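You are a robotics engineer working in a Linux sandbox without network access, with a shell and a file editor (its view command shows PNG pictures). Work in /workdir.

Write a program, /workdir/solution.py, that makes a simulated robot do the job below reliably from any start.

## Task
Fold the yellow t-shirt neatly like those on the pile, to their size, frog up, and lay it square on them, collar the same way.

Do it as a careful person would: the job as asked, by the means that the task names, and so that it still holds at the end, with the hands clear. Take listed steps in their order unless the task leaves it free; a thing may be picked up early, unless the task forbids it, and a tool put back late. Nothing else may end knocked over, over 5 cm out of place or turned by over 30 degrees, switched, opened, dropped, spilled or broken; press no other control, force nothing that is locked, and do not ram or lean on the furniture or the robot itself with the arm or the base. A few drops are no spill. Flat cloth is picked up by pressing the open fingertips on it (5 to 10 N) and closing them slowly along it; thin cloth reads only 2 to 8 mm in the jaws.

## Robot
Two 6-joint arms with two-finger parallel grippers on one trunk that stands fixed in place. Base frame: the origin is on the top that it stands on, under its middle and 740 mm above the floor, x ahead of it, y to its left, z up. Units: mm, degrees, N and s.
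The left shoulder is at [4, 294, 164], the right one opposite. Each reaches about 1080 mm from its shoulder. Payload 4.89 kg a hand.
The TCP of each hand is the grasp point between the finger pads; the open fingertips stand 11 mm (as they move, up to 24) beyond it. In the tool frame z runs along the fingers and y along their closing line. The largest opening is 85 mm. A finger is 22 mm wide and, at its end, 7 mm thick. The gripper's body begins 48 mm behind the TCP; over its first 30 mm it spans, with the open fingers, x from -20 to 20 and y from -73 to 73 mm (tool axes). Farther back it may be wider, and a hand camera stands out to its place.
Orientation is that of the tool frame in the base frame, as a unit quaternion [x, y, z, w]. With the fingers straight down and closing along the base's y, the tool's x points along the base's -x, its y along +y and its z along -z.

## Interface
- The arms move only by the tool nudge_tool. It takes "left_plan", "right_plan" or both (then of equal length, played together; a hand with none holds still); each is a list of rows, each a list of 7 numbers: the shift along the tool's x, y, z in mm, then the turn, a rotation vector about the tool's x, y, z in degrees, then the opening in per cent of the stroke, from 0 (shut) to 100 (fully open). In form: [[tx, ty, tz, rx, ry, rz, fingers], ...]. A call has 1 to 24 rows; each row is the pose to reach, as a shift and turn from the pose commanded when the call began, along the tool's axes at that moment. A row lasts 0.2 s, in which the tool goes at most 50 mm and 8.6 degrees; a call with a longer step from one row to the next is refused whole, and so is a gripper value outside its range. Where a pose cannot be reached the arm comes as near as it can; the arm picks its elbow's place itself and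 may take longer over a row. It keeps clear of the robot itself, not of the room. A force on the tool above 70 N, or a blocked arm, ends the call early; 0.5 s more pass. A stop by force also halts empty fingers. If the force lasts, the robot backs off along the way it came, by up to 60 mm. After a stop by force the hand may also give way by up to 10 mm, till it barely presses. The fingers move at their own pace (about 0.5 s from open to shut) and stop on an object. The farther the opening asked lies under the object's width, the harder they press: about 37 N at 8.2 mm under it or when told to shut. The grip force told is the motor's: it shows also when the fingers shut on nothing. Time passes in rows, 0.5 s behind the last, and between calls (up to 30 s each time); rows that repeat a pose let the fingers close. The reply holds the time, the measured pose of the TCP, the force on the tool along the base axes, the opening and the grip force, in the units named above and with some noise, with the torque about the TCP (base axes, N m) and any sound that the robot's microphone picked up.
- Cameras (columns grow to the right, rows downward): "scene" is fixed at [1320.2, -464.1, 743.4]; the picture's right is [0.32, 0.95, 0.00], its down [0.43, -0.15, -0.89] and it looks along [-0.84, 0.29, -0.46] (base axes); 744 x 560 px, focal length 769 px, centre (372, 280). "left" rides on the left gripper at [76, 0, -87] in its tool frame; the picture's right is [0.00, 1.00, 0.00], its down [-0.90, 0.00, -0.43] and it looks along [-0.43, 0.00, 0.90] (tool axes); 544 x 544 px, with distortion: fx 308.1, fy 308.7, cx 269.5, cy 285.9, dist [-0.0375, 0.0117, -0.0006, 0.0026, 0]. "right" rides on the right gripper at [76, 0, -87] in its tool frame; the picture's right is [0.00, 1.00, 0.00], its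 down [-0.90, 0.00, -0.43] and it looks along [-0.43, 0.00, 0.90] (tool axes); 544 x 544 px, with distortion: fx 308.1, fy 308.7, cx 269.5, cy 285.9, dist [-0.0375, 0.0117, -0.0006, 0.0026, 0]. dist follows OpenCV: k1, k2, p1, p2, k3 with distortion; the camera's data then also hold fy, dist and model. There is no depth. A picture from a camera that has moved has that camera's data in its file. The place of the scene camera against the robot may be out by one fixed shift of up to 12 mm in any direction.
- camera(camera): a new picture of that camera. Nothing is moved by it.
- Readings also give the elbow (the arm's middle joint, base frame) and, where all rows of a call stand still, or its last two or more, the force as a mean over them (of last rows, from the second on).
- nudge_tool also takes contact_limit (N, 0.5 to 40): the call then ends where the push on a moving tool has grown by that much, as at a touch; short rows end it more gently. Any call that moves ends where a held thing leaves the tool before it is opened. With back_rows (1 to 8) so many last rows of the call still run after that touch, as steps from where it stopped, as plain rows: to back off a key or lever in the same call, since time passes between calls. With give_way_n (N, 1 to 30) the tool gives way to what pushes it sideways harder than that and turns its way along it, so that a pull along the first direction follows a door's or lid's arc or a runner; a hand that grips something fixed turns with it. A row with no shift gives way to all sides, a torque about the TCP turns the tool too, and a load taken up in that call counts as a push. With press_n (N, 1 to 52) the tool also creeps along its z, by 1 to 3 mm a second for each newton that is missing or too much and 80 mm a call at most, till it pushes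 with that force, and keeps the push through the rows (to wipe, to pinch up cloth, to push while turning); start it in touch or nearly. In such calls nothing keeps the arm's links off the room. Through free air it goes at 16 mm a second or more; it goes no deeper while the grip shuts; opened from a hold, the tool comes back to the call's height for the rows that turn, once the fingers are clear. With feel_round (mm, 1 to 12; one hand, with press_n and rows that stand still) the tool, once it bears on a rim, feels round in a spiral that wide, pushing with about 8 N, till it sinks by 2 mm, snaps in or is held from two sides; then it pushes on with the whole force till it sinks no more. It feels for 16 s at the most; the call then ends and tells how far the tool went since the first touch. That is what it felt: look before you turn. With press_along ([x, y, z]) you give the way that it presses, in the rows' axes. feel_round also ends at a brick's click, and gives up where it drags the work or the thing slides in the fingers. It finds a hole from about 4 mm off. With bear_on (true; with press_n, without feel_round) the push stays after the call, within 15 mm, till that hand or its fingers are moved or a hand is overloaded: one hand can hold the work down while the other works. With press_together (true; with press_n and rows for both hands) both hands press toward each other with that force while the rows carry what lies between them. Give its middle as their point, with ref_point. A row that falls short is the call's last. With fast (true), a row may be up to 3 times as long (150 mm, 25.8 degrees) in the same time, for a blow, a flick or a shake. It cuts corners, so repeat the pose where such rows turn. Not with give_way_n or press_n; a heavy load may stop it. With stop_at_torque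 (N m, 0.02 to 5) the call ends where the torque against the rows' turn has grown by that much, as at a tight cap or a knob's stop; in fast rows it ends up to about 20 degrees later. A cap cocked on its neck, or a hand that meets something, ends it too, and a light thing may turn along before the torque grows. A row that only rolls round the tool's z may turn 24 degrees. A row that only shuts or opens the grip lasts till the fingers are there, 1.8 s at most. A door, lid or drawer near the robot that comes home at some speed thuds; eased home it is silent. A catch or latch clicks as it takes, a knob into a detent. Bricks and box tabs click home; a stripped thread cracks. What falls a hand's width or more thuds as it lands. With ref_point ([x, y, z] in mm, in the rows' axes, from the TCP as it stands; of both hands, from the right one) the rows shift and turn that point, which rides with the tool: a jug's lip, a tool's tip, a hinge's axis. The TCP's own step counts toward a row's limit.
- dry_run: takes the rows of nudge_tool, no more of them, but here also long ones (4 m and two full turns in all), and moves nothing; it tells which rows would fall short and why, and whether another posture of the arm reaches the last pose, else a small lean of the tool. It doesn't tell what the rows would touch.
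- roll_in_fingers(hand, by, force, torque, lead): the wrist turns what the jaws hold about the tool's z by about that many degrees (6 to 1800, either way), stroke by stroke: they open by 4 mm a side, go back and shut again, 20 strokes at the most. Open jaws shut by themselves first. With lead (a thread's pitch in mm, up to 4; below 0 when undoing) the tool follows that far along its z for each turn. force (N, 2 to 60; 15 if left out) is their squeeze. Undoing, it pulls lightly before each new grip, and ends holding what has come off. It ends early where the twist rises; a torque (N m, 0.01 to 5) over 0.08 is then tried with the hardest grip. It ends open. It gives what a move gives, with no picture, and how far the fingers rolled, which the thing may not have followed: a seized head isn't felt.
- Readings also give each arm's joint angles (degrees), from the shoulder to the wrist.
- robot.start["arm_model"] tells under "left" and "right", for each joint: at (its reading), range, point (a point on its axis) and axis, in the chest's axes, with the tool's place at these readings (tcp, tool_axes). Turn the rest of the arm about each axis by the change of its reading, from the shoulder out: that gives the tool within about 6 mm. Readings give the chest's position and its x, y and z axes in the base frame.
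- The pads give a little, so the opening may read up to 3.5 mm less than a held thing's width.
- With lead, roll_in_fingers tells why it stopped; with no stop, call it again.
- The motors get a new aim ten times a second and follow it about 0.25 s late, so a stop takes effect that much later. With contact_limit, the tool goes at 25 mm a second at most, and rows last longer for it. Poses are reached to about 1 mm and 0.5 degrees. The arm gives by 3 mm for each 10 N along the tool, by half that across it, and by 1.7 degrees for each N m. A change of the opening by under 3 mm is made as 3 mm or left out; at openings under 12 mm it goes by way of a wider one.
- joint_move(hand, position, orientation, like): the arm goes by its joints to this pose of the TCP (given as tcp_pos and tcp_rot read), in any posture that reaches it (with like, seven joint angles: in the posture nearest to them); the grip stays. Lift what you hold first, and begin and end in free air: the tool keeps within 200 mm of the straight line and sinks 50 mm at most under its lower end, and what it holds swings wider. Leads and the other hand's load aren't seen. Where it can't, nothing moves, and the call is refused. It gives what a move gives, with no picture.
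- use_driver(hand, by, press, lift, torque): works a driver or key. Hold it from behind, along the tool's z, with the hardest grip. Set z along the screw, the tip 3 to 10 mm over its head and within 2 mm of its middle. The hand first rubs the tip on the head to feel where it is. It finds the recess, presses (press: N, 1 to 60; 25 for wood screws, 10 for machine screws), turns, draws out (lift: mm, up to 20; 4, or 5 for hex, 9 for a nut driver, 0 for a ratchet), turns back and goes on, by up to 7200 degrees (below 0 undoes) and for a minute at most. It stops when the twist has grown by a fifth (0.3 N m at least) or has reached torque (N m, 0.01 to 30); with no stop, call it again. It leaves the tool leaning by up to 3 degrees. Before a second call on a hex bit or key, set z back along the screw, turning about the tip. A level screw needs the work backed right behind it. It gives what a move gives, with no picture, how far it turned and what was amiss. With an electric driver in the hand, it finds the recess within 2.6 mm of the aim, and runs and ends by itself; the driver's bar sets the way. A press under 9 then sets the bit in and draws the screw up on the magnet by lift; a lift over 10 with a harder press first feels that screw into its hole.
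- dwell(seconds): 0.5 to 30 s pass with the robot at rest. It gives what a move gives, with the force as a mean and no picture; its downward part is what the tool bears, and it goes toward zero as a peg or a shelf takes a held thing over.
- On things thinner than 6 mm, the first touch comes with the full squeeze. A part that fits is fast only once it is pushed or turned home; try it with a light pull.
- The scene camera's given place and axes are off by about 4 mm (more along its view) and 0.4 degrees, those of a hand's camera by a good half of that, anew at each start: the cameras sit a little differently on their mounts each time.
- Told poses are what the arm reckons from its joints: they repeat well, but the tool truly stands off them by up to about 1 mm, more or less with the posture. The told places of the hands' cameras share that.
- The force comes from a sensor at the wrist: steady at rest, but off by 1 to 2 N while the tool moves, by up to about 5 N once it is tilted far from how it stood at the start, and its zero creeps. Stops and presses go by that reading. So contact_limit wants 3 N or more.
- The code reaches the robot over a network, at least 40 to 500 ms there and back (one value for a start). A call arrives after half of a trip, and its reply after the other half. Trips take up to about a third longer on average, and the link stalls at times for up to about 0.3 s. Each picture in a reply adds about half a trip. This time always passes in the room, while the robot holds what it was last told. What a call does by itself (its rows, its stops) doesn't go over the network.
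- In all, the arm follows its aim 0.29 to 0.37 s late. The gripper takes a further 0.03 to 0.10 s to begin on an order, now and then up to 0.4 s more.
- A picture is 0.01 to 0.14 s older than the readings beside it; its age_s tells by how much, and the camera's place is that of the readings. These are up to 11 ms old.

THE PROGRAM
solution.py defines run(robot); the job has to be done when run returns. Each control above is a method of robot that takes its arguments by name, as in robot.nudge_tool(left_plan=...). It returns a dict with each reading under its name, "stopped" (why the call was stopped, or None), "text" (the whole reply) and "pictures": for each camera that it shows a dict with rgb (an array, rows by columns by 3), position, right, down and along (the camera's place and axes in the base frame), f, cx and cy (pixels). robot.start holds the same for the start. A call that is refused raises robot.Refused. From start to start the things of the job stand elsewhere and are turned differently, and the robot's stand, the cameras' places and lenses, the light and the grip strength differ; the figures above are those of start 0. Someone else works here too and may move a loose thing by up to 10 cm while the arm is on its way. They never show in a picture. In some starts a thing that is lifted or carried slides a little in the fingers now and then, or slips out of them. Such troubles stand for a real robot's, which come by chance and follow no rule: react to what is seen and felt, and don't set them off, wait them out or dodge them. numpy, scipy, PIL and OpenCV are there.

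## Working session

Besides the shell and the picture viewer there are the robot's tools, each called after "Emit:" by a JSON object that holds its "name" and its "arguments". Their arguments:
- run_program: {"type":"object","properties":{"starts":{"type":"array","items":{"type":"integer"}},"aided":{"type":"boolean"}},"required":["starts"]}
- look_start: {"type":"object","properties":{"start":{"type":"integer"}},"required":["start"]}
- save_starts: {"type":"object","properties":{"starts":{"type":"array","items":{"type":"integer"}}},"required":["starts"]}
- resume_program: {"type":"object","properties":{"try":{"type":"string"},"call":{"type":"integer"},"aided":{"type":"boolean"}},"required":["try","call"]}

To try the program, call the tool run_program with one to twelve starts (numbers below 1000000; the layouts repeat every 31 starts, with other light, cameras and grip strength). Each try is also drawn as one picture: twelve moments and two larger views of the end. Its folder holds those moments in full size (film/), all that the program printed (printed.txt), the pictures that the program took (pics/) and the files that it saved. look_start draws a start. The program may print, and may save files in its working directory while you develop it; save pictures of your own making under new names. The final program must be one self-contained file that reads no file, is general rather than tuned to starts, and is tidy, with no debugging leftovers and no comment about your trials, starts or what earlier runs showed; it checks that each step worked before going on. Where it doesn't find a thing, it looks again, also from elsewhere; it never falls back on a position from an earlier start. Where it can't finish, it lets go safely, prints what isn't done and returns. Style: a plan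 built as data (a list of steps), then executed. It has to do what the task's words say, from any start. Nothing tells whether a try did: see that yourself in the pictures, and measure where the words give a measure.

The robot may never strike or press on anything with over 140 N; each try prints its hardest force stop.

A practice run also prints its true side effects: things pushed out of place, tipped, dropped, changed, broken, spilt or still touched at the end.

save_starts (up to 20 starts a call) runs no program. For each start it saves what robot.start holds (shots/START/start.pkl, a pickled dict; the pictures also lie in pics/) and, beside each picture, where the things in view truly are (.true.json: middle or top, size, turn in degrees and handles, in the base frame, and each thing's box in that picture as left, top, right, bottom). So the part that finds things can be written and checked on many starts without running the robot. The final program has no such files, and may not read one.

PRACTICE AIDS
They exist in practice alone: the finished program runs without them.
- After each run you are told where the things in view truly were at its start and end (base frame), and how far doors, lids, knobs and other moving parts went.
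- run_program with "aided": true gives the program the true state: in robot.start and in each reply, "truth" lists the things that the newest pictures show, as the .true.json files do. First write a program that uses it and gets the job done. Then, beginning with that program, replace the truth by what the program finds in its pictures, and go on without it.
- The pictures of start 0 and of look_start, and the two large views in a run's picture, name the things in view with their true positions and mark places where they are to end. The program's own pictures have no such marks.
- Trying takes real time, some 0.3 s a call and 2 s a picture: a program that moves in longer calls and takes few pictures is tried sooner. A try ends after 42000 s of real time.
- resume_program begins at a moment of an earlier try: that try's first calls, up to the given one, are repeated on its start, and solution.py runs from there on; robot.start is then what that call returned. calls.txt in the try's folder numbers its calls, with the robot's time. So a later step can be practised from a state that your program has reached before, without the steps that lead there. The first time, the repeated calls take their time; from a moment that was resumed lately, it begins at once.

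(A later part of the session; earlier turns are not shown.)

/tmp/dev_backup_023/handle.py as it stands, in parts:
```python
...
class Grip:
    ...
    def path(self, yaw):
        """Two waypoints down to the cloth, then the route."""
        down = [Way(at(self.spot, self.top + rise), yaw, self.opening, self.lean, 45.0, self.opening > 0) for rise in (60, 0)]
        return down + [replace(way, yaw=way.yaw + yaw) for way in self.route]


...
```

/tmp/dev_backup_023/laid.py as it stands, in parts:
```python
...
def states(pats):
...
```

View /workdir/view/a.png

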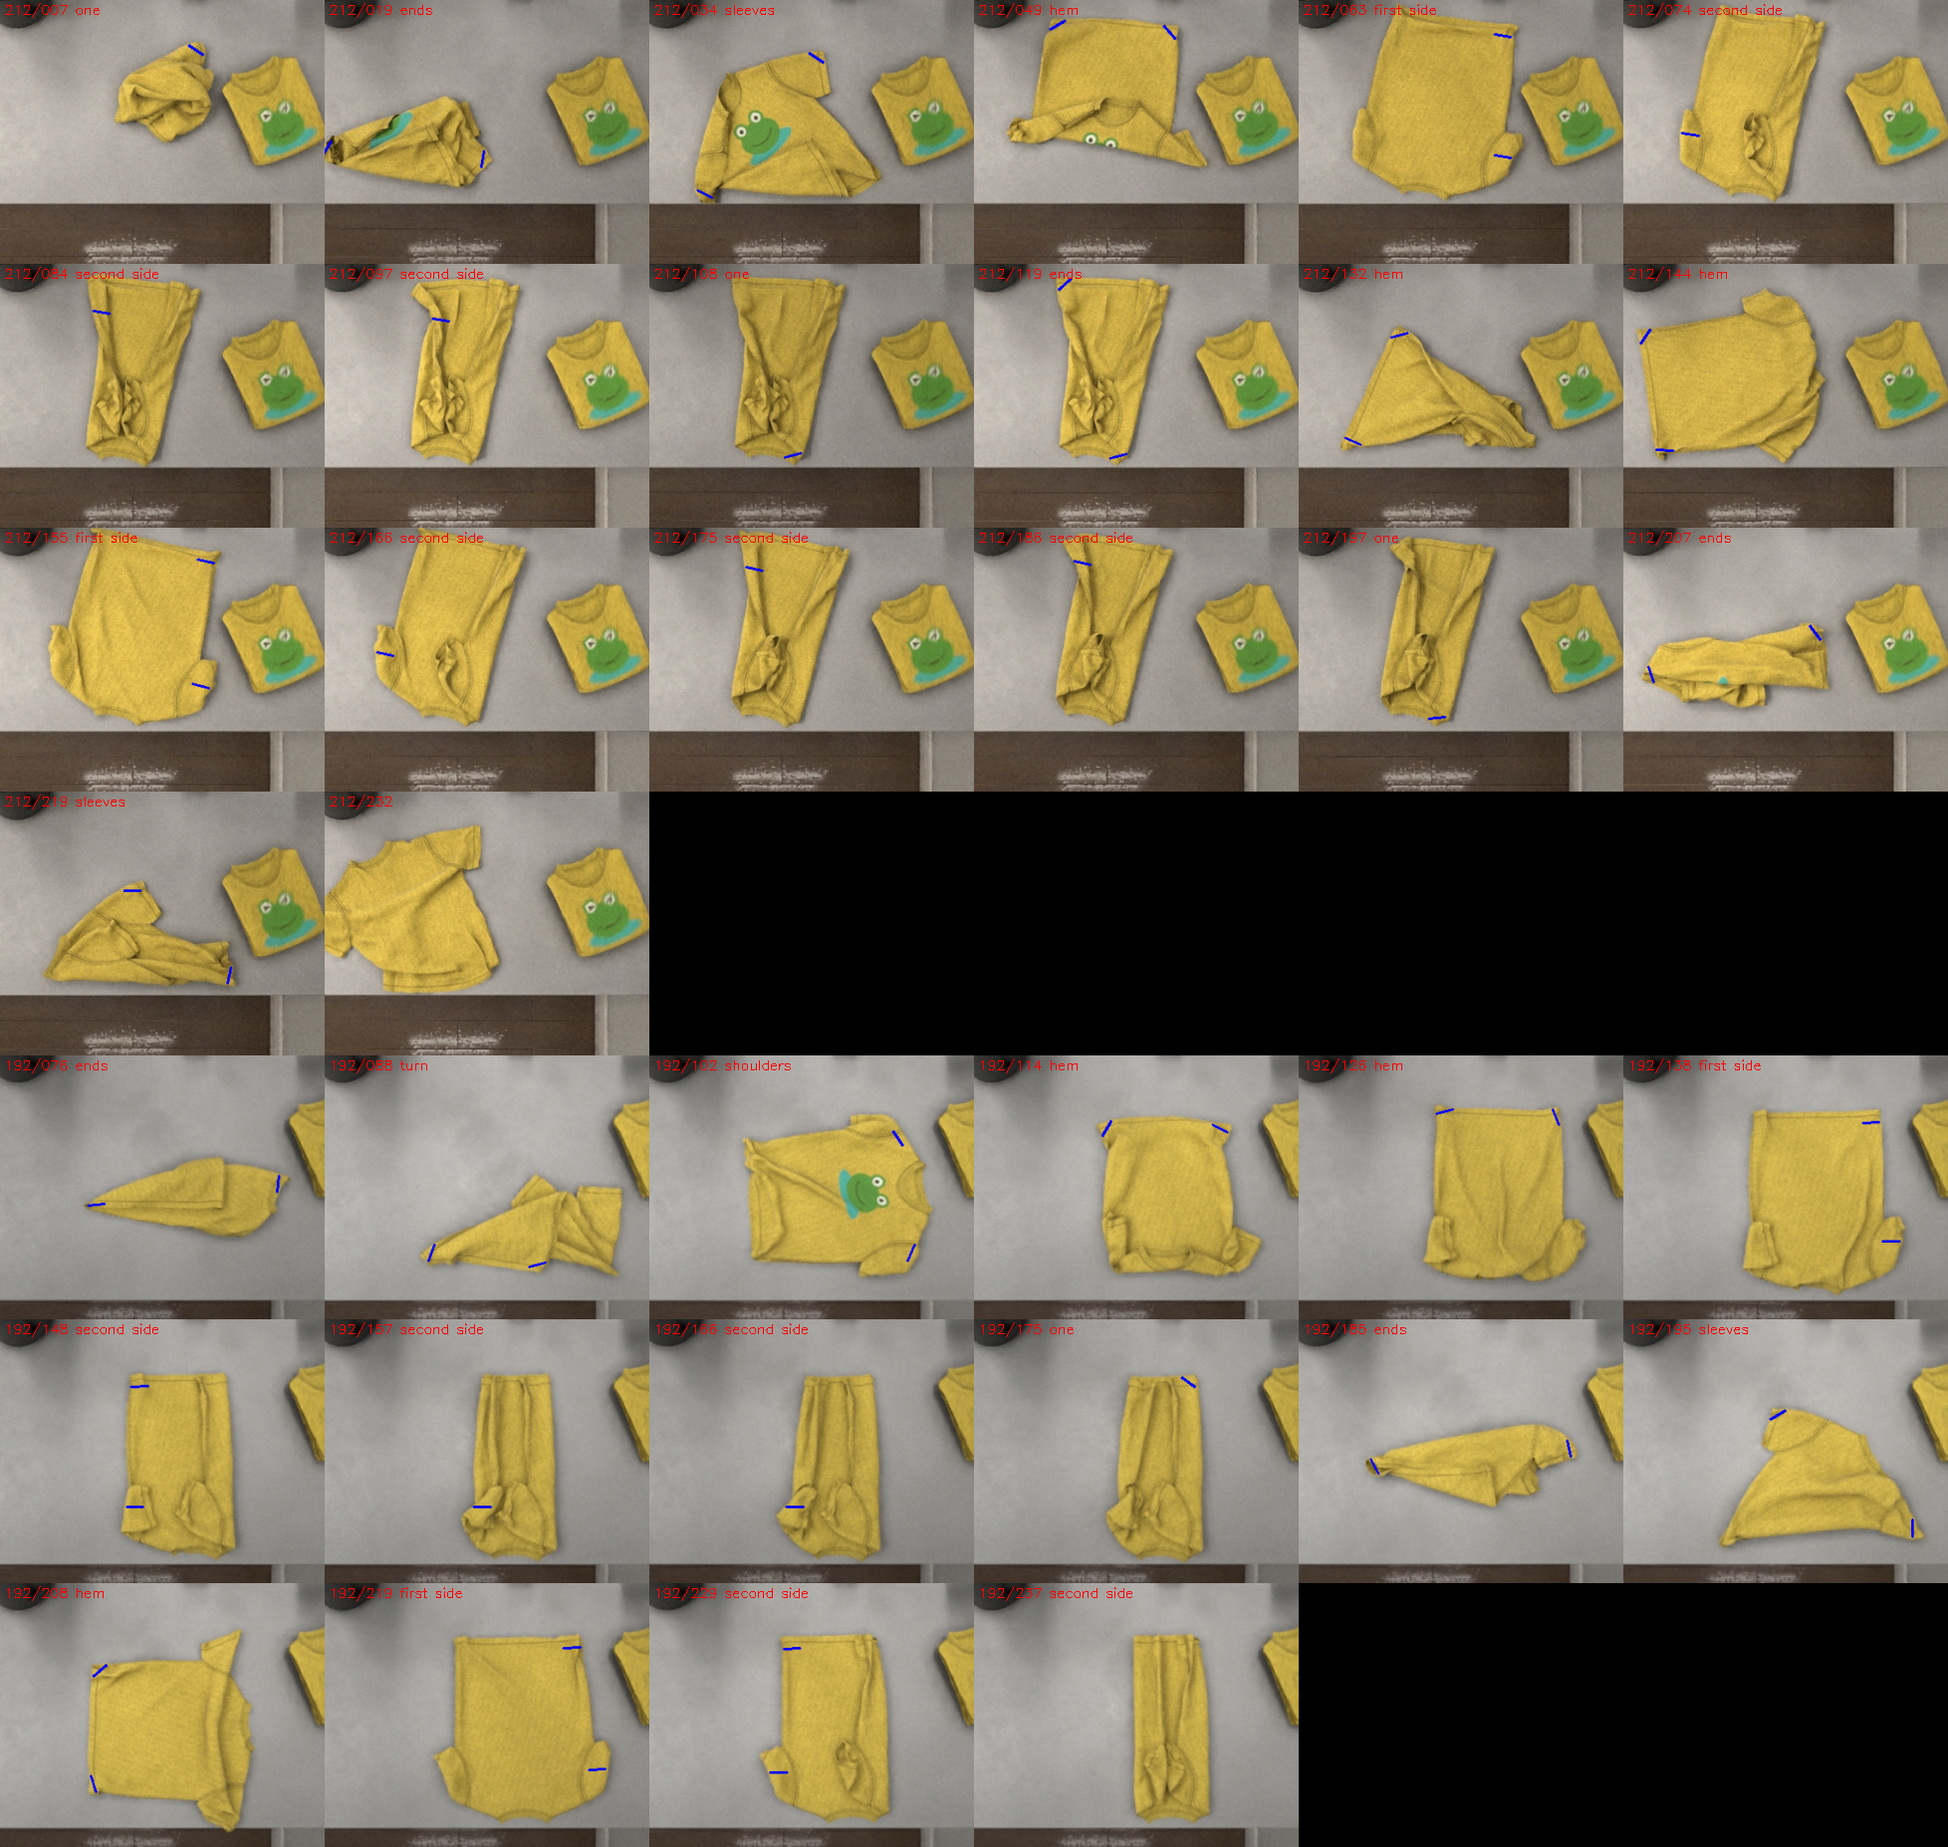

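```bash
cd /workdir; grep -E "^(profile|flat|take|STEP fold|setback)" runs/023_start192/log.txt | tail -22 | cut -c1-330; echo; grep -E "^(profile|flat|take|STEP fold|setback|place)" runs/023_start212/log.txt | sed -n 8,32p | cut -c1-330; cat > /tmp/pile.py <<'E'
import sys,glob,re,json
import numpy as np
for d in sorted(g for p in sys.argv[1:] for g in glob.glob(p)):
    last=None; what=''; out=[]
    for l in open(d+'/log.txt'):
        if l.startswith('STEP'): what=l[5:14].strip()
        if l.startswith('MOVE'): what=l[5:].strip()
        m=re.match(r'#(\d+) pic \w+ (\{.*)',l)
        if m:
            p=json.loads(m[2]).get('pile')
            if p and len(p)==2:
                p=np.array(p,float)
                if last is not None:
                    if np.abs(p-last).max()>2.5 and np.abs(p[::-1]-last).max()>2.5: out.append(f"{what}#{m[1]} {(p-last).round().astype(int).tolist()}")
                last=p
    print(d[5:],*out,sep='\n    ')
E
python3 /tmp/pile.py 'runs/023*' 'runs/022*'
```

```text
profile [1] [-10.  -8.  -7.  -5.  -3.  -3.  -1.   0.   0.   2.   2.   1.   1.   1.   1.   0.   2.   4.   4.   5.]
STEP fold in the second side
take 1 strain 0 {'left': (array([ 227.9, -133.2]), 1), 'right': (array([ 511.3, -143.9]), 1)}
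profile [1, -1] [-14. -12. -11.  -9.  -9.  -7.  -7.  -6.  -6.  -6.  -4.  -5.  -5.  -7.  -6.  -6.  -4.  -4.  -2.  -3.  -8.  -3.  -1.   1.   3.   3.   6.   8.  10.  10.  13.  13.  11.   9.  18.  40.  40.  38.  30.
STEP fold in the second side
take 1 strain 0 {'left': (array([510.7, -90.9]), 1)}
profile [1, -1] [-16. -14. -13. -11. -11.  -9.  -8.  -8.  -6.  -6.  -6.  -7.  -7.  -7.  -7.  -8.  -6.  -6.  -5.  -5.  -4.   1.   3.   5.   9.  14.  16.  18.  18.  20.  23.  25.  25.  29.  48.  64.  64.  54.  42.
STEP fold in the second side
take 1 strain 0 {'left': (array([ 511. , -118.9]), 1)}
profile [1, -1] [-16. -16. -13. -13. -11. -11. -10. -10. -10.  -8.  -8.  -9. -11. -11. -11. -12. -10. -10. -10. -11.  -4.   3.   5.   9.  13.  16.  18.  18.  20.  22.  25.  25.  25.  23.  40.  52.  52.  48.  36.
take 1 strain 0 {'right': (array([218.1,  42.1]), -36)}
take 1 strain 0 {'right': (array([ 415.7, -281.9]), -64), 'left': (array([374.1, 173.3]), -78)}
take 1 strain 0 {'right': (array([295., -98.]), 34), 'left': (array([561.3, 216.8]), 89)}
take 1 strain 0 {'left': (array([ 275.6, -226.2]), 41), 'right': (array([ 542.1, -241.3]), 107)}
flat? Box(middle=array([415.1,   1.9]), angle=np.float64(0.7080662519647757), length=np.float64(436.1584694170131), width=np.float64(311.2794509499891)) off 3.7 sleeves -208.85105718691776 203.3076286597351
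STEP fold in the first side
take 1 strain 0 {'right': (array([222.1, 119.2]), 1), 'left': (array([507.7, 178. ]), 1)}
profile [1] [-17. -11.  -9.  -6.  -4.  -2.  -1.   1.   1.   2.   2.   1.   1.   0.   0.   2.   1.   1.   0.   2.]
STEP fold in the second side
take 1 strain 0 {'right': (array([ 224.3, -125.8]), 1), 'left': (array([ 514.5, -156.9]), 1)}
profile [1, -1] [-24. -19. -17. -14. -12. -11.  -9.  -9.  -8.  -8.  -7.  -7.  -7.  -8.  -8.  -8.  -7.  -7. -10.  -8.  -5.  -5.  -5.  -4.  -4.  -3.  -3.  -2.  -2.  -2.  -2.  -3.  -2.  -2.   0.   1.   1.   2.   2.
STEP fold in the second side

place [ 360. -180.] 95.0
place [350. -20.] -85.0
take 3 strain 10 {'left': (array([146.7,  -2.1]), -50), 'right': (array([ 129.1, -264.2]), 33)}
flat? Box(middle=array([ 320.9, -133.4]), angle=np.float64(-8.771606909121966), length=np.float64(426.51148824774634), width=np.float64(315.3826851982422)) off 2.9 sleeves -184.86307007144381 211.72551177717062
STEP fold in the first side
take 1 strain 0 {'right': (array([153.1,  18.2]), -9), 'left': (array([438.3,  17.9]), -9)}
profile [1] [22. 21. 19. 16. 16. 13.  9.  6.  5.  2.  0.  0. -1. -2. -3. -4. -3. -4. -5. -6.]
STEP fold in the second side
take 3 strain 0 {'left': (array([ 385.5, -302.8]), -9)}
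profile [1, -1] [ 19.  18.  16.  13.  11.  10.   3.   0.  -2.  -5.  -6.  -7.  -9. -10. -11. -12. -13. -14. -16. -19.  63.  62.  57.  50.  42.  35.  26.  16.  12.  10.   9.   8.   7.   6.   6.   6.   6.   6.   6.
STEP fold in the second side
take 3 strain 0 {'right': (array([ 184.9, -222.1]), 171)}
profile [1, -1] [  6.   5.   4.   2.   2.  -0.  -4.  -7.  -7. -10. -11. -11. -12. -14. -15. -15. -15. -16. -17. -20.  12.  52.  59.  59.  25.   5.   9.  12.  13.  13.  13.  13.  13.  11.  10.  10.   9.   7.   7.
STEP fold in the second side
take 4 strain 2 {'right': (array([ 202.3, -187.5]), -9)}
profile [1, -1] [  8.   6.   5.   3.   3.   1.  -4.  -6.  -7. -10. -11. -11. -12. -14. -15. -15. -16. -16. -18. -20.  69.  74.  70.  65.  58.  46.  41.  33.  20.  18.  15.  13.  11.  11.  10.  10.   9.   8.   8.
place [ 400. -230.] -85.0
take 1 strain 0 {'right': (array([ 519.6, -123.2]), 15)}
place [ 340. -130.] 0.0
take 2 strain 5 {'right': (array([ 118.1, -247. ]), 43), 'left': (array([ 521.1, -122.7]), 15)}
place [ 325. -130.] -10.0
place [ 340. -180.] 100.0
take 2 strain 0 {'right': (array([ 237.4, -223.3]), 14), 'left': (array([ 486.8, -333.1]), -23)}
place [ 325. -130.] -10.0
take 1 strain 0 {'left': (array([ 241.6, -408.2]), 56), 'right': (array([ 508.1, -362.6]), -1)}
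022_start156
022_start157
022_start158
    smooth an#76 [[32, 2, -1], [32, 1, -2]]
022_start160
022_start162
022_start164
022_start170
022_start172
022_start176
022_start181
022_start183
    sleeves#37 [[14, -1, 9], [12, 5, 8]]
    ends#135 [[6, 3, 7], [4, 0, 8]]
022_start185
023_start187
023_start188
023_start189
    smooth an#90 [[-1, 2, 1], [-2, 3, 1]]
023_start190
023_start191
    sleeves#36 [[21, 1, 5], [17, -3, 5]]
023_start192
023_start193
023_start202
023_start203
    turn the#80 [[20, 15, -9], [19, 11, -9]]
    smooth an#95 [[-4, 4, 4], [-3, 7, 4]]
    smooth an#191 [[-4, 12, 8], [-4, 11, 8]]
023_start206
023_start212
023_start216
    ends#136 [[9, -23, 17], [-25, -27, -4]]
```

```bash
cd /workdir; cat dev/side26.py dev/t.py dev/fake.py dev/onpile.py dev/ld.py
```

```text
import sys; sys.path.insert(0,'/workdir/dev')
from fake import *
from why import why
np.set_printoptions(precision=0,suppress=True,linewidth=250)
S=src("core.py","vision.py","handle.py","job.py")
S.note=lambda *a: print('  ',*a)
oa=S.assign
def assign(*a):
    r=oa(*a); print('   r%.0f L%.0f'%(r[0],S.pinch_lean(r[2],a[3])),r[1],why(S,S.choose_leans(S.refine(r[2])[0],a[3])[0],a[3]) if '-v' in sys.argv else ''); return r
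S.assign=assign
def play(self,plan,**o):
    print('   play room %.0f'%plan[1]); self.send(plan[0],**o)
S.Arms.play=play
for pic in sys.argv[1:]:
    if pic.startswith('-'): continue
    j=S.Job(Fake(26)); j.pile=S.Box(np.array([329.5,172.2]),-157.25,214,182); j.side=1; j.edge=541; j.arms.space.side[j.near]+=70
    j.arms.travel({h:[w] for h,w in j.parking().items()})
    j.view=S.TopView(load(glob.glob(f'/workdir/runs/022_start181/pics/{pic}*.png')[0]),4.); j.shirt=j.off_pile(j.view)
    j.body=S.Box(np.array([318.9,-126.8]),-11.3,427,309); print(pic)
    try: j.fold_side(-1)
    except S.Setback as e: print(e)
import sys; sys.path.insert(0,'/workdir/dev')
from fake import *
from why import why
np.set_printoptions(precision=0,suppress=True,linewidth=250)
S=src("core.py","vision.py","handle.py","job.py")
out=[]; V_='-v' in sys.argv; args=[a for a in sys.argv[1:] if a.isdigit()]
S.note=lambda *a: out.append(' '.join(map(str,a)))
def play(self,plan,**o):
    rows,room,c=plan
    if room<0: out.append('ROOM %.0f %s %s'%(room,o,{h:r[-1,:4] for h,r in rows.items()})+(why(S,rows,self.space) if V_ else ''))
    if '-l' in sys.argv: out.append('\n   '+' '.join(f'{h[0]}{r[-1]}' for h,r in rows.items()))
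    e=self.send(rows,**o)
    if e: out.append('STOP '+e)
S.Arms.play=play
oa=S.assign
def assign(*a):
    r=oa(*a); out.append('r%.0f'%r[0])
    if r[0]<0 and V_:
        out.append(why(S,S.choose_leans(S.refine(r[2])[0],a[3])[0],a[3]))
    return r
S.assign=assign
opl=S.pinch_lean
def pl(*a):
    r=opl(*a)
    if r>10: out.append('L%.0f'%r)
    return r
S.pinch_lean=pl
orf=S.Job.reach_for
def rf(*a):
    r=orf(*a)
    if len(r[0])==1: out.append('near' if r[0][0]==a[0].near else 'FAR')
    return r
S.Job.reach_for=rf
class V: pass
for n,(p,sh,edge) in layouts().items():
    if p is None or (args and str(n) not in args): continue
    out.clear(); f=Fake(n); j=S.Job(f); t0=time.time()
    j.arms.move({h:[S.eye_over((400,240*S.SIDE[h]),560)] for h in S.HANDS})
    j.pile=S.Box(np.array(p[:2],float),p[2],214,182); j.side=np.sign(p[1]); j.edge=edge; j.arms.space.side[j.near]+=70
    if j.side<0: j.arms.space.front=788
    def park(name): j.arms.travel({h:[w] for h,w in j.parking().items()}); out.append('| '+name)
    pf=j.place_for; last=[]
    def place(*a):
        r=pf(*a); last[:]=r[0],S.heading(r[1]); return r
    j.place_for=place
    full=lambda b: S.paint(S.shirt_points(b,np.r_[S.SHIRT,S.SHIRT[::-1]*[1,-1]]))
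    def T(f,*a):
        try: f(*a)
        except S.Setback as e: out.append('SETBACK '+str(e))
    park('one'); j.shirt=S.paint(np.array(sh['corners'])[:,:2]); rim=S.outline(j.shirt)
    T(j.lay_by_one,j.single_grips())
    park('ends'); b=S.Box(last[0],last[1],0,0); j.shirt=S.paint(b.point(np.array([-195,-100,215,-100]),np.array([0,80,0,-80])))
    T(j.lay_by_ends,S.farthest_pair(j.shirt))
    def pose():
        a,b=[j.arms.pose[h].tip[:2] for h in S.HANDS]; return (a+b)/2,j.travel
    hem=lambda b:[b.point(-b.length/2,151),b.point(-b.length/2,-151)]
    short=lambda b:S.paint(b.point(np.array([-165,100,135,175,175,135,100,-165]),np.array([151,151,230,230,-230,-230,-151,-151])))
    b=S.Box(last[0],last[1],330,302); up=(n%2==1)!=('-u' in sys.argv); late='-late' in sys.argv
    j.face_up=lambda:up
    if late: j.shirt=short(b)
    else:
        m=1 if '-m' in sys.argv else -1
        j.shirt=S.paint(b.point(np.array([175,175,-40,-45,-160,-150,-70,175]),m*np.array([235,-235,-70,-100,-90,30,150,235])))
        park('sleeves'); T(j.lay_by_sleeves,S.sleeve_tips(j.shirt,j.travel)); m,t=pose(); up=False
        b=S.Box(m-t*(165+12),S.heading(t),330,302); j.shirt=short(b); out.append('->%.0f'%b.angle)
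    for k in range(5):
        park('hem'); T(j.lay_by_hem,hem(b)); m,t=pose(); b=S.Box(m-t*228,S.heading(-t),428,302); j.shirt=full(b); out.append('->%.0f'%b.angle)
        if up:
            park('top'); T(j.lay_by_shoulders,b); m,t=pose(); up=False
            b=S.Box(m-t*(365-214),S.heading(t),428,302); j.shirt=full(b); out.append('->%.0f'%b.angle)
        elif abs(S.wrap(b.angle-j.folding_heading()))<45: break
    park('SIDES %s %.0f'%(b.middle,b.angle))
    j.body=b; j.shirt=full(b); T(j.fold_side,1); park(''); T(j.fold_side,-1); park('half')
    j.shirt=S.paint(S.Box(b.middle,b.angle,420,180).corners()); T(j.fold_half); park('pile')
    j.shirt=S.paint(S.Box(b.point(92.),b.angle,240,180).corners()); j.arms.width=lambda h:6.
    T(j.lay_on_pile); park('uncurl'); j.offsets=lambda:[-5.,0.,0.]; j.curled=lambda:True
    T(j.smooth); j.curled=lambda:False
    for o in ([-20.,0.,0.],[25.,0.,0.],[0.,5.,-20.]): park('drag'); j.offsets=lambda:o; T(j.smooth)
    park('off'); j.shirt=None; j.laid=True; del j.face_up; T(j.spread); park('')
    print(n,np.array(p),edge,'t=%.0f'%(f.o['t']),' '.join(o for o in out if not o.startswith(('span','strip','packet','take','face','place','hem sides','MOVE','lags','stroke'))),flush=True)
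import sys; sys.path.insert(0,'/workdir/dev')
from ld import *
import numpy as np, cv2
from scipy.spatial.transform import Rotation as Rot
class Refused(Exception): pass
class Fake:
    Refused=Refused
    def __init__(s,n):
        s.start=pickle.load(open(f'/workdir/shots/{n}/start.pkl','rb')); s.o=dict(s.start); s.o['t']=0.; s.o['stopped']=None; s.o['text']=''; s.trace=[]
    def nudge_tool(s,**kw):
        o=dict(s.o)
        for h in ('left','right'):
            if h+'_plan' not in kw: continue
            P=np.array(kw[h+'_plan']); assert 1<=len(P)<=24
            Q=np.r_[np.zeros((1,6)),P[:,:6]]
            d=np.linalg.norm(np.diff(Q[:,:3],axis=0),axis=1); R=Rot.from_rotvec(Q[:,3:],degrees=True); a=np.degrees((R[:-1].inv()*R[1:]).magnitude())
            if d.max()>50 or a.max()>8.6: raise Refused(f'step {d.max():.1f} {a.max():.1f}')
            R0=Rot.from_quat(o[h+'_tcp_rot'])
            o[h+'_tcp_pos']=list(np.array(o[h+'_tcp_pos'])+R0.apply(P[-1,:3])); o[h+'_tcp_rot']=list((R0*R[-1]).as_quat())
            o[h+'_gripper_width']=max(3.,P[-1,6]*.85); n=len(P)
        o['t']+=0.2*n+0.7; s.o=o; return o
    def dwell(s,seconds): return s.o
    def camera(s,camera): return {'pictures':{camera:None}}
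def layouts():
    L={}
    known={0:(307,285,214),1:(163,-189,1),21:(286,-324,-31),22:(323,-313,-31),24:(254,-268,8),6:(284,313,202)}
    for n in range(31):
        T=[t for g in glob.glob(f'/workdir/shots/{n}/pics/*.true.json') for t in json.load(open(g))['things']]
        p=[t for t in T if t['name'].startswith('folded')]; sh=[t for t in T if t['name']=='yellow t-shirt']
        p=(*p[0]['centre'][:2],p[0]['yaw']+90) if p else known.get(n)
        B=n in (1,2,12,15,16,17,21,22,24,29,30)
        edge=700 if B or n in(27,28) else 545 if n in(7,20,26) else 600 if n==5 else 643
        L[n]=(p,sh[0] if sh else None,edge)
    return L
if __name__=='__main__':
    for n,(p,s,e) in layouts().items(): print(n,p,s and s['centre'],e)
# onpile.py cols pic:x:y:angle:z ... : ortho in the pile's true frame with its nominal box
import sys; sys.path.insert(0,'/workdir/dev')
from ld import *
from vis0 import project
import numpy as np, cv2
S=src('core.py','vision.py')
def framed(g,x,y,ang,z,h=150,s=.5):
    c=load(g); b=S.Box(np.array([x,y]),ang,229,189)
    A,B=np.meshgrid(np.arange(h,-h,-s),np.arange(h,-h,-s),indexing='ij')
    uv=project(c,np.dstack([b.point(A,B),np.full_like(A,z)])).astype('f')
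    im=cv2.remap(c['rgb'],uv[...,0],uv[...,1],cv2.INTER_CUBIC)[:,:,::-1].copy()
    for m,col in ((0,(255,0,0)),(25,(0,0,255)),(-25,(0,0,255))):
        cv2.rectangle(im,(int((h-94.5-m)/s),int((h-114.5-m)/s)),(int((h+94.5+m)/s),int((h+114.5+m)/s)),col,1)
    return im
if __name__=='__main__':
    ims=[];lab=[]
    for a in sys.argv[2:]:
        g,*r=a.split(':'); ims.append(framed(g,*map(float,r))); lab.append(g[5:].replace('pics/',''))
    montage(ims,'view/a.png',int(sys.argv[1]),min(600,1950//int(sys.argv[1])),lab)
import sys,glob,json,pickle,os,time; sys.path[:0]=['/workdir','/workdir/dev']
from vis0 import load, ortho
from montage import montage
def src(*names):
    g={}
    import types
    m=types.ModuleType('sol'); sys.modules['sol']=m
    exec(compile(''.join(open('/workdir/dev/'+n).read() for n in names),'sol','exec'),m.__dict__)
    return m
```

```bash
cd /workdir; show(){ awk -v a=$2 -v b=$3 '/^#/{n=substr($1,2)+0} n>=a&&n<=b' runs/$1/log.txt | cut -c1-260; }; echo 216; show 023_start216 124 136; echo; echo 191; show 023_start191 25 36; echo; echo 203; show 023_start203 68 80
```

```text
216
#124 t=314.0 (+3.1) real=110 rows=11  
      left tip [383.8 237.3  80.4] yaw -80 lean [ 0.  -0.2] F [-0.6, -0.4, -0.4] w 26.4 gf 0.2
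      right tip [ 399.8 -420.3  268.4] yaw 0 lean [-8.8  9.2] F [-0.4, -1.0, 0.1] w 85.1 gf 0.1
#125 t=317.0 (+3.0) real=10 rows=11  
      left tip [490.9 149.2 543. ] yaw 0 lean [11.6 -0.1] F [0.3, -0.1, 0.4] w 85.1 gf 0.0
      right tip [ 345.7 -316.8  398.3] yaw 0 lean [11.8  0.2] F [0.3, -0.4, 0.4] w 85.1 gf 0.0
#126 pic right {"centre": [425.0, -52.0, 17.0], "corners": [[517.0, -182.0, 2.0], [408.0, 201.0, 15.0], [384.0, 203.0, 14.0], [352.0, -216.0, 8.0]], "top_z": 53.0, "own_corners": [[526.0, -63.0, 18.0], [400.0, 205.0, 18.0], [443.0, -106.0, 26.0], [379.0, -193.
#127 pic left {"centre": [425.0, -52.0, 17.0], "corners": [[517.0, -182.0, 2.0], [408.0, 201.0, 15.0], [384.0, 203.0, 14.0], [352.0, -216.0, 8.0]], "top_z": 53.0, "own_corners": [[526.0, -63.0, 18.0], [400.0, 205.0, 18.0], [443.0, -106.0, 26.0], [379.0, -193.0
STEP spread the shirt face down
body None off inf hem None ends (array([ 376., -234.]), array([392., 206.])) face up False
MOVE ends
place [430.   0.] 0.0
take 1 strain 0 {'right': (array([ 377.2, -210. ]), -3), 'left': (array([390.1, 184. ]), 0)}
#128 t=323.2 (+6.2) real=42 rows=13  
      left tip [390.7 184.5   7. ] yaw 0 lean [ 0.1 -0.1] F [-0.2, -0.6, 0.8] w 32.5 gf 0.1
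      right tip [ 376.8 -210.6    7.3] yaw -3 lean [0.2 0.1] F [0.2, -0.4, 0.7] w 31.9 gf 0.7
#129 t=324.7 (+1.5) real=89 rows=4 {'press_n': 7.0} 
      left tip [392.1 184.    4. ] yaw 0 lean [-0.   0.2] F [-1.8, -1.0, 7.0] w 11.6 gf 0.9
      right tip [ 379.  -210.2    4.3] yaw -3 lean [-0.  -0.3] F [-2.2, -0.4, 8.4] w 8.7 gf 1.3
#130 t=326.9 (+2.2) real=122 rows=4  
      left tip [391.5 184.2   4.3] yaw 0 lean [-0.2  0.1] F [0.9, -1.9, 6.0] w 4.4 gf 46.8
      right tip [ 378.5 -210.3    4.4] yaw -3 lean [-0.1 -0.1] F [0.9, 0.4, 6.8] w 4.0 gf 31.8
#131 t=330.1 (+3.2) real=148 rows=12  
      left tip [217.9 189.5 359. ] yaw 2 lean [-0.1  0.2] F [-0.2, -0.8, -0.2] w 4.0 gf 47.0
      right tip [ 219.  -189.7  362.4] yaw -1 lean [ 9.  -8.8] F [1.0, -0.2, -0.7] w 4.0 gf 31.2
#132 t=332.0 (+1.9) real=75 rows=6 {'contact_limit': 3.5} 
      left tip [219.2 214.3 359.9] yaw 2 lean [0.1 0.1] F [-0.2, -2.2, -0.5] w 4.0 gf 46.5
      right tip [ 221.5 -214.2  362.8] yaw -1 lean [ 9.1 -8.8] F [1.4, 2.0, 0.0] w 4.0 gf 30.6
span 378.2395907402601 gained 46.12794156614552
#133 t=334.7 (+2.7) real=112 rows=9  
      left tip [477.3 212.7 102.1] yaw 2 lean [0.1 0.1] F [-0.5, -1.8, 0.4] w 4.0 gf 47.2
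      right tip [ 477.9 -212.8  102. ] yaw -1 lean [0.  0.2] F [0.1, 1.1, -0.1] w 4.0 gf 31.6
#134 t=337.2 (+2.5) real=108 rows=8  
      left tip [604.3 212.6  80. ] yaw 2 lean [ 0.1 -0.2] F [-0.1, -0.6, -0.4] w 26.4 gf 0.1
      right tip [ 606.1 -212.6   80. ] yaw -1 lean [0.  0.1] F [0.0, -0.2, -0.7] w 26.0 gf 0.0
#135 t=340.3 (+3.1) real=21 rows=11  
      left tip [491.1 149.5 543.2] yaw 0 lean [11.9  0.1] F [0.4, -0.3, 0.6] w 85.1 gf 0.0
      right tip [ 345.8 -315.5  398.6] yaw -0 lean [12.1  0.3] F [0.1, 0.1, -0.4] w 85.1 gf 0.1
#136 pic right {"centre": [504.0, -13.0, 6.0], "corners": [[598.0, -256.0, 5.0], [610.0, 222.0, 2.0], [319.0, 132.0, 2.0], [390.0, -176.0, 2.0]], "top_z": 29.0, "own_corners": [[466.0, 5.0, 1.0], [603.0, 228.0, 2.0], [320.0, 120.0, 1.0], [587.0, -253.0, 12.0]]

191
#25 pic left {"centre": [449.0, -90.0, 9.0], "corners": [[244.0, 26.0, 3.0], [289.0, -200.0, 10.0], [589.0, -268.0, 14.0], [527.0, 146.0, 7.0]], "top_z": 36.0, "own_corners": [[479.0, -7.0, 29.0], [494.0, 138.0, 2.0], [242.0, 15.0, 2.0], [559.0, -233.0, 18.0]]
#26 pic right {"centre": [449.0, -90.0, 9.0], "corners": [[244.0, 26.0, 3.0], [289.0, -200.0, 10.0], [589.0, -268.0, 14.0], [527.0, 146.0, 7.0]], "top_z": 36.0, "own_corners": [[479.0, -7.0, 29.0], [494.0, 138.0, 2.0], [242.0, 15.0, 2.0], [559.0, -233.0, 18.0]
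STEP spread the shirt face down
body None off inf hem None ends (array([ 586., -268.]), array([240.,  20.])) face up True
MOVE sleeves
place [380. -20.] -10.0
take 1 strain 0 {'left': (array([255.8,  11.2]), -36), 'right': (array([ 565.4, -260.2]), -38)}
#27 t=67.7 (+8.4) real=36 rows=13  
      left tip [255.4  11.6   6.9] yaw -35 lean [ 0.2 -0.1] F [-0.1, -0.1, 0.0] w 31.9 gf 0.0
      right tip [ 565.5 -260.     7. ] yaw -37 lean [-0.1  0. ] F [0.0, -0.4, 0.5] w 31.9 gf 0.0
#28 t=70.3 (+2.6) real=107 rows=4 {'press_n': 7.0} 
      left tip [258.1   9.7   2. ] yaw -35 lean [-0.3 -0. ] F [-4.9, 3.9, 27.5] w 9.9 gf 0.4
      right tip [ 567.2 -261.2    4.1] yaw -37 lean [ 0.1 -0.1] F [-0.9, 1.6, 7.1] w 10.8 gf 2.9
#29 t=72.1 (+1.8) real=96 rows=4  
      left tip [257.1  10.1   2. ] yaw -35 lean [-0.   0.3] F [2.5, -0.6, 11.4] w 3.3 gf 11.9
      right tip [ 565.9 -260.5    4. ] yaw -38 lean [-0.2 -0.3] F [1.0, -1.6, 7.0] w 4.0 gf 30.6
#30 t=75.3 (+3.2) real=148 rows=10  
      left tip [201.6 125.2 278.5] yaw -60 lean [26.5  9.6] F [0.3, -2.2, 0.0] w 3.3 gf 11.3
      right tip [ 365.5 -245.3  274.8] yaw -63 lean [0.3 0.1] F [-0.2, 0.4, -0.5] w 3.5 gf 30.7
#31 t=78.5 (+3.2) real=124 rows=10  
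      left tip [151.5 229.  363. ] yaw -95 lean [9.1 8.9] F [0.1, -1.4, -0.5] w 3.3 gf 11.8
      right tip [  77.9 -174.8  366.2] yaw -97 lean [ 17.8 -18.2] F [1.2, 1.1, -0.5] w 3.5 gf 30.9
#32 t=80.3 (+1.8) real=73 rows=4 {'contact_limit': 3.5} 
      left tip [152.8 238.9 362.6] yaw -95 lean [9.1 8.9] F [-0.5, -1.0, 0.0] w 3.3 gf 10.9
      right tip [  75.9 -184.1  366.2] yaw -97 lean [ 27.3 -18.1] F [1.1, 1.6, -1.0] w 3.5 gf 30.8
span 410.3801512942653 gained 15.56652011924183
#33 t=83.3 (+3.0) real=126 rows=9  
      left tip [404.5 191.4 104.5] yaw -95 lean [ 0.4 -0.1] F [-0.4, -0.2, -0.1] w 3.3 gf 11.2
      right tip [ 326.6 -227.   104. ] yaw -97 lean [ 0.1 -0.1] F [-0.5, 0.1, 0.4] w 3.5 gf 30.5
#34 t=86.1 (+2.8) real=130 rows=8  
      left tip [530.8 170.   79.6] yaw -95 lean [-0.1  0.1] F [-0.2, 0.2, -0.7] w 26.4 gf 0.1
      right tip [ 455.1 -249.8   79.3] yaw -97 lean [ 0.3 -0. ] F [-0.3, -0.4, -0.2] w 26.4 gf 0.1
#35 t=90.1 (+4.0) real=12 rows=14  
      left tip [447.1 281.5 397.8] yaw -0 lean [11.8 -0.1] F [0.1, -0.9, -0.2] w 85.1 gf 0.0
      right tip [ 491.4 -150.4  543.1] yaw -0 lean [11.9 -0. ] F [-0.7, 0.1, -0.2] w 85.1 gf 0.0
#36 pic left {"centre": [361.0, -33.0, 6.0], "corners": [[145.0, -151.0, 5.0], [459.0, -255.0, 2.0], [521.0, 188.0, 7.0], [184.0, 139.0, 22.0]], "top_z": 31.0, "own_corners": [[152.0, -144.0, 2.0], [190.0, 144.0, 14.0], [509.0, 188.0, 7.0], [465.0, -233.0, 8.0

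203
#68 t=158.7 (+4.5) real=14 rows=18  
      left tip [490.9 149.7 541. ] yaw 0 lean [ 3.1 -0.1] F [-1.0, -1.6, -1.0] w 85.2 gf 0.1
      right tip [ 343.  -268.9  403.8] yaw -0 lean [ 3.  -8.9] F [-0.2, 0.0, -0.8] w 85.2 gf 0.0
#69 pic right {"centre": [372.0, 70.0, 14.0], "corners": [[491.0, 13.0, 21.0], [435.0, 179.0, 14.0], [239.0, 116.0, 9.0], [295.0, -45.0, 10.0]], "top_z": 40.0, "own_corners": [[273.0, 81.0, 15.0], [289.0, 1.0, 12.0], [329.0, 75.0, 19.0], [372.0, 24.0, 17.0]], 
#70 pic left {"centre": [372.0, 70.0, 14.0], "corners": [[491.0, 13.0, 21.0], [435.0, 179.0, 14.0], [239.0, 116.0, 9.0], [295.0, -45.0, 10.0]], "top_z": 40.0, "own_corners": [[273.0, 81.0, 15.0], [289.0, 1.0, 12.0], [329.0, 75.0, 19.0], [372.0, 24.0, 17.0]], "
halved -27.478551086315733 202.85406141391192 [-2. -2. -2. -2. -1. -1. -1. -1. -0.  9.  9.  8.  7.  5.  3.  0. -1. -2.] 0.027 Box(middle=array([355.6,  67.2]), angle=-161.5650520324707, length=np.float64(230.21381458559296), width=np.float64(189.7366595156808)
STEP turn the shirt over onto the pile
packet -27.478551086315733 202.85406141391192 -2.704789050465024 150.33261250022764 56.0
take 1 strain 0 {'right': (array([311.2, -13. ]), 106), 'left': (array([271.1, 112.8]), -74)}
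#71 t=166.1 (+7.4) real=64 rows=17  
      left tip [271.7 112.8   9.6] yaw -74 lean [-5.9 -1.6] F [-1.0, -0.4, 0.4] w 55.2 gf 0.2
      right tip [311.2 -13.6  12.2] yaw 106 lean [ -3.2 -11.3] F [-0.2, -0.3, 0.1] w 55.2 gf 0.0
#72 t=168.3 (+2.2) real=170 rows=4 {'press_n': 10.0} 
      left tip [275.8 110.2   5.7] yaw -74 lean [-6.9 -1.4] F [3.6, 1.1, 19.1] w 15.6 gf 11.4
      right tip [313.5  -9.8   6.7] yaw 106 lean [ -3.8 -11.4] F [1.8, -1.8, 12.2] w 17.6 gf 5.4
#73 t=170.6 (+2.3) real=223 rows=4  
      left tip [275.3 111.4   6. ] yaw -74 lean [-6.9 -1.4] F [4.8, -3.0, 19.3] w 8.8 gf 43.9
      right tip [313.6  -9.5   7.4] yaw 106 lean [ -3.6 -11.8] F [0.8, 2.0, 14.1] w 8.1 gf 35.3
#74 t=173.8 (+3.2) real=312 rows=11  
      left tip [383.8 146.8 225.1] yaw -74 lean [-0.2 -0. ] F [0.4, -2.4, -1.7] w 8.5 gf 41.8
      right tip [424.5  18.  227.2] yaw 106 lean [ 0.1 -9.2] F [-0.9, 1.7, -1.2] w 7.2 gf 30.9
#75 t=176.8 (+3.0) real=231 rows=11  
      left tip [212.6 -81.2 233.3] yaw -76 lean [-0.4 -0.1] F [0.6, -1.8, -1.7] w 8.1 gf 42.3
      right tip [ 247.2 -208.   236. ] yaw 104 lean [10.3 -7.8] F [0.7, 1.1, -1.0] w 7.2 gf 31.0
#76 t=179.7 (+2.9) real=219 rows=11  
      left tip [ 157.4 -176.8  185.4] yaw -77 lean [ 0.2 -0.1] F [0.4, -2.0, -0.7] w 8.1 gf 41.5
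      right tip [ 189.8 -303.8  189.2] yaw 103 lean [24.  0.] F [0.5, 1.9, -0.6] w 7.2 gf 30.3
#77 t=182.6 (+2.9) real=258 rows=10  
      left tip [ 287.7 -148.5   58.3] yaw -77 lean [ 0.3 -0.1] F [-0.8, -1.8, 2.8] w 8.5 gf 43.0
      right tip [ 318.8 -275.9   60.1] yaw 102 lean [ 0.3 -8.8] F [-1.7, 0.5, 3.2] w 7.2 gf 30.2
#78 t=185.3 (+2.7) real=173 rows=10  
      left tip [ 388.2 -126.   120.1] yaw -77 lean [-0. -0.] F [0.8, -0.9, -1.0] w 35.2 gf 0.1
      right tip [ 421.  -253.6  123.9] yaw 102 lean [-0.3 -8.9] F [-0.1, 0.1, -0.4] w 34.1 gf 0.0
#79 t=189.2 (+3.9) real=40 rows=14  
      left tip [491. 150. 543.] yaw -0 lean [12.   0.2] F [0.5, -0.4, -0.6] w 85.2 gf 0.0
      right tip [ 344.7 -270.2  398. ] yaw 0 lean [12.1 -0.1] F [0.7, 0.0, -0.6] w 84.8 gf 0.1
#80 pic right {"centre": [285.0, -206.0, 56.0], "corners": [[395.0, -279.0, 43.0], [392.0, -128.0, 64.0], [193.0, -113.0, 60.0], [197.0, -301.0, 67.0]], "top_z": 86.0, "own_corners": [[379.0, -172.0, 57.0], [383.0, -242.0, 57.0], [302.0, -176.0, 53.0], [279.0,
```

```bash
cd /workdir; python3 dev/seq.py 6 runs/023_start216:10:16 runs/023_start191:0:6 runs/023_start203:4:10 runs/023_start193:7:19 runs/023_start202:4:10
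```

```text
(no output)
```

View /workdir/view/a.png

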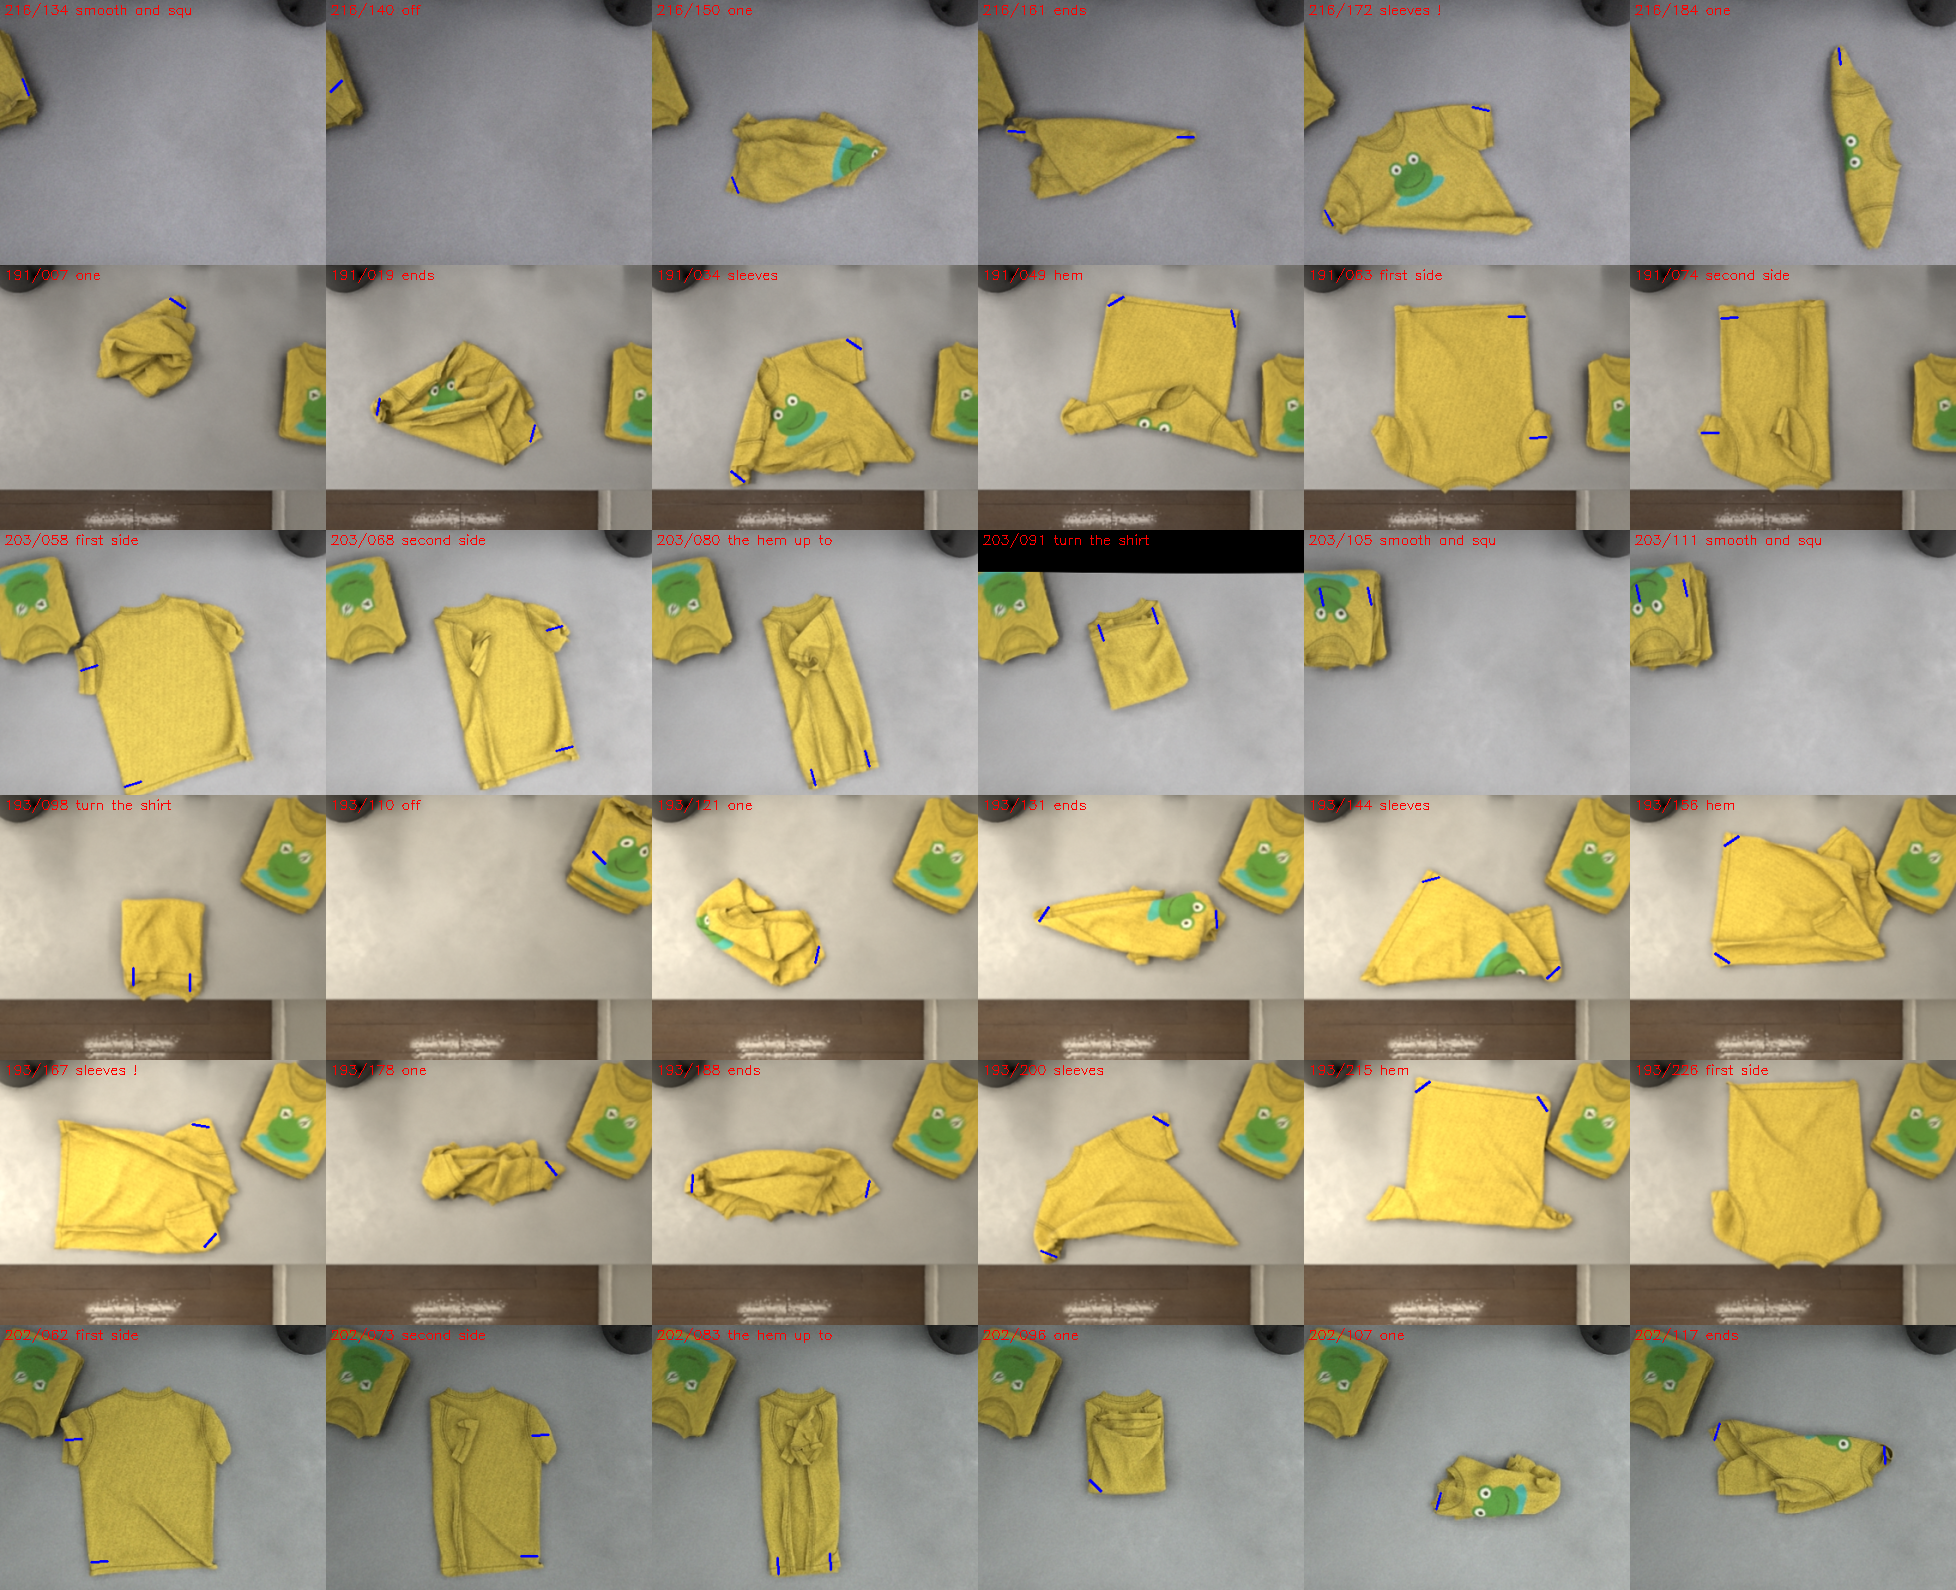

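```bash
cd /workdir; cat > /tmp/collect.py <<'E'
import sys; sys.path.insert(0,'/workdir/dev')
from ld import *
import numpy as np, laid, pickle, re
out=[]
for d,g,p,T in laid.states(['runs/01[6-9]*','runs/02*']):
    out.append((d,g,(p.middle.copy(),float(p.angle)),T))
pickle.dump(out,open('/tmp/laidstates.pkl','wb')); print(len(out)); 
from collections import Counter; print(Counter(d[5:8] for d,*_ in out))
E
python3 /tmp/collect.py
```

```text
124
Counter({'023': 35, '020': 33, '022': 23, '019': 22, '018': 11})
```

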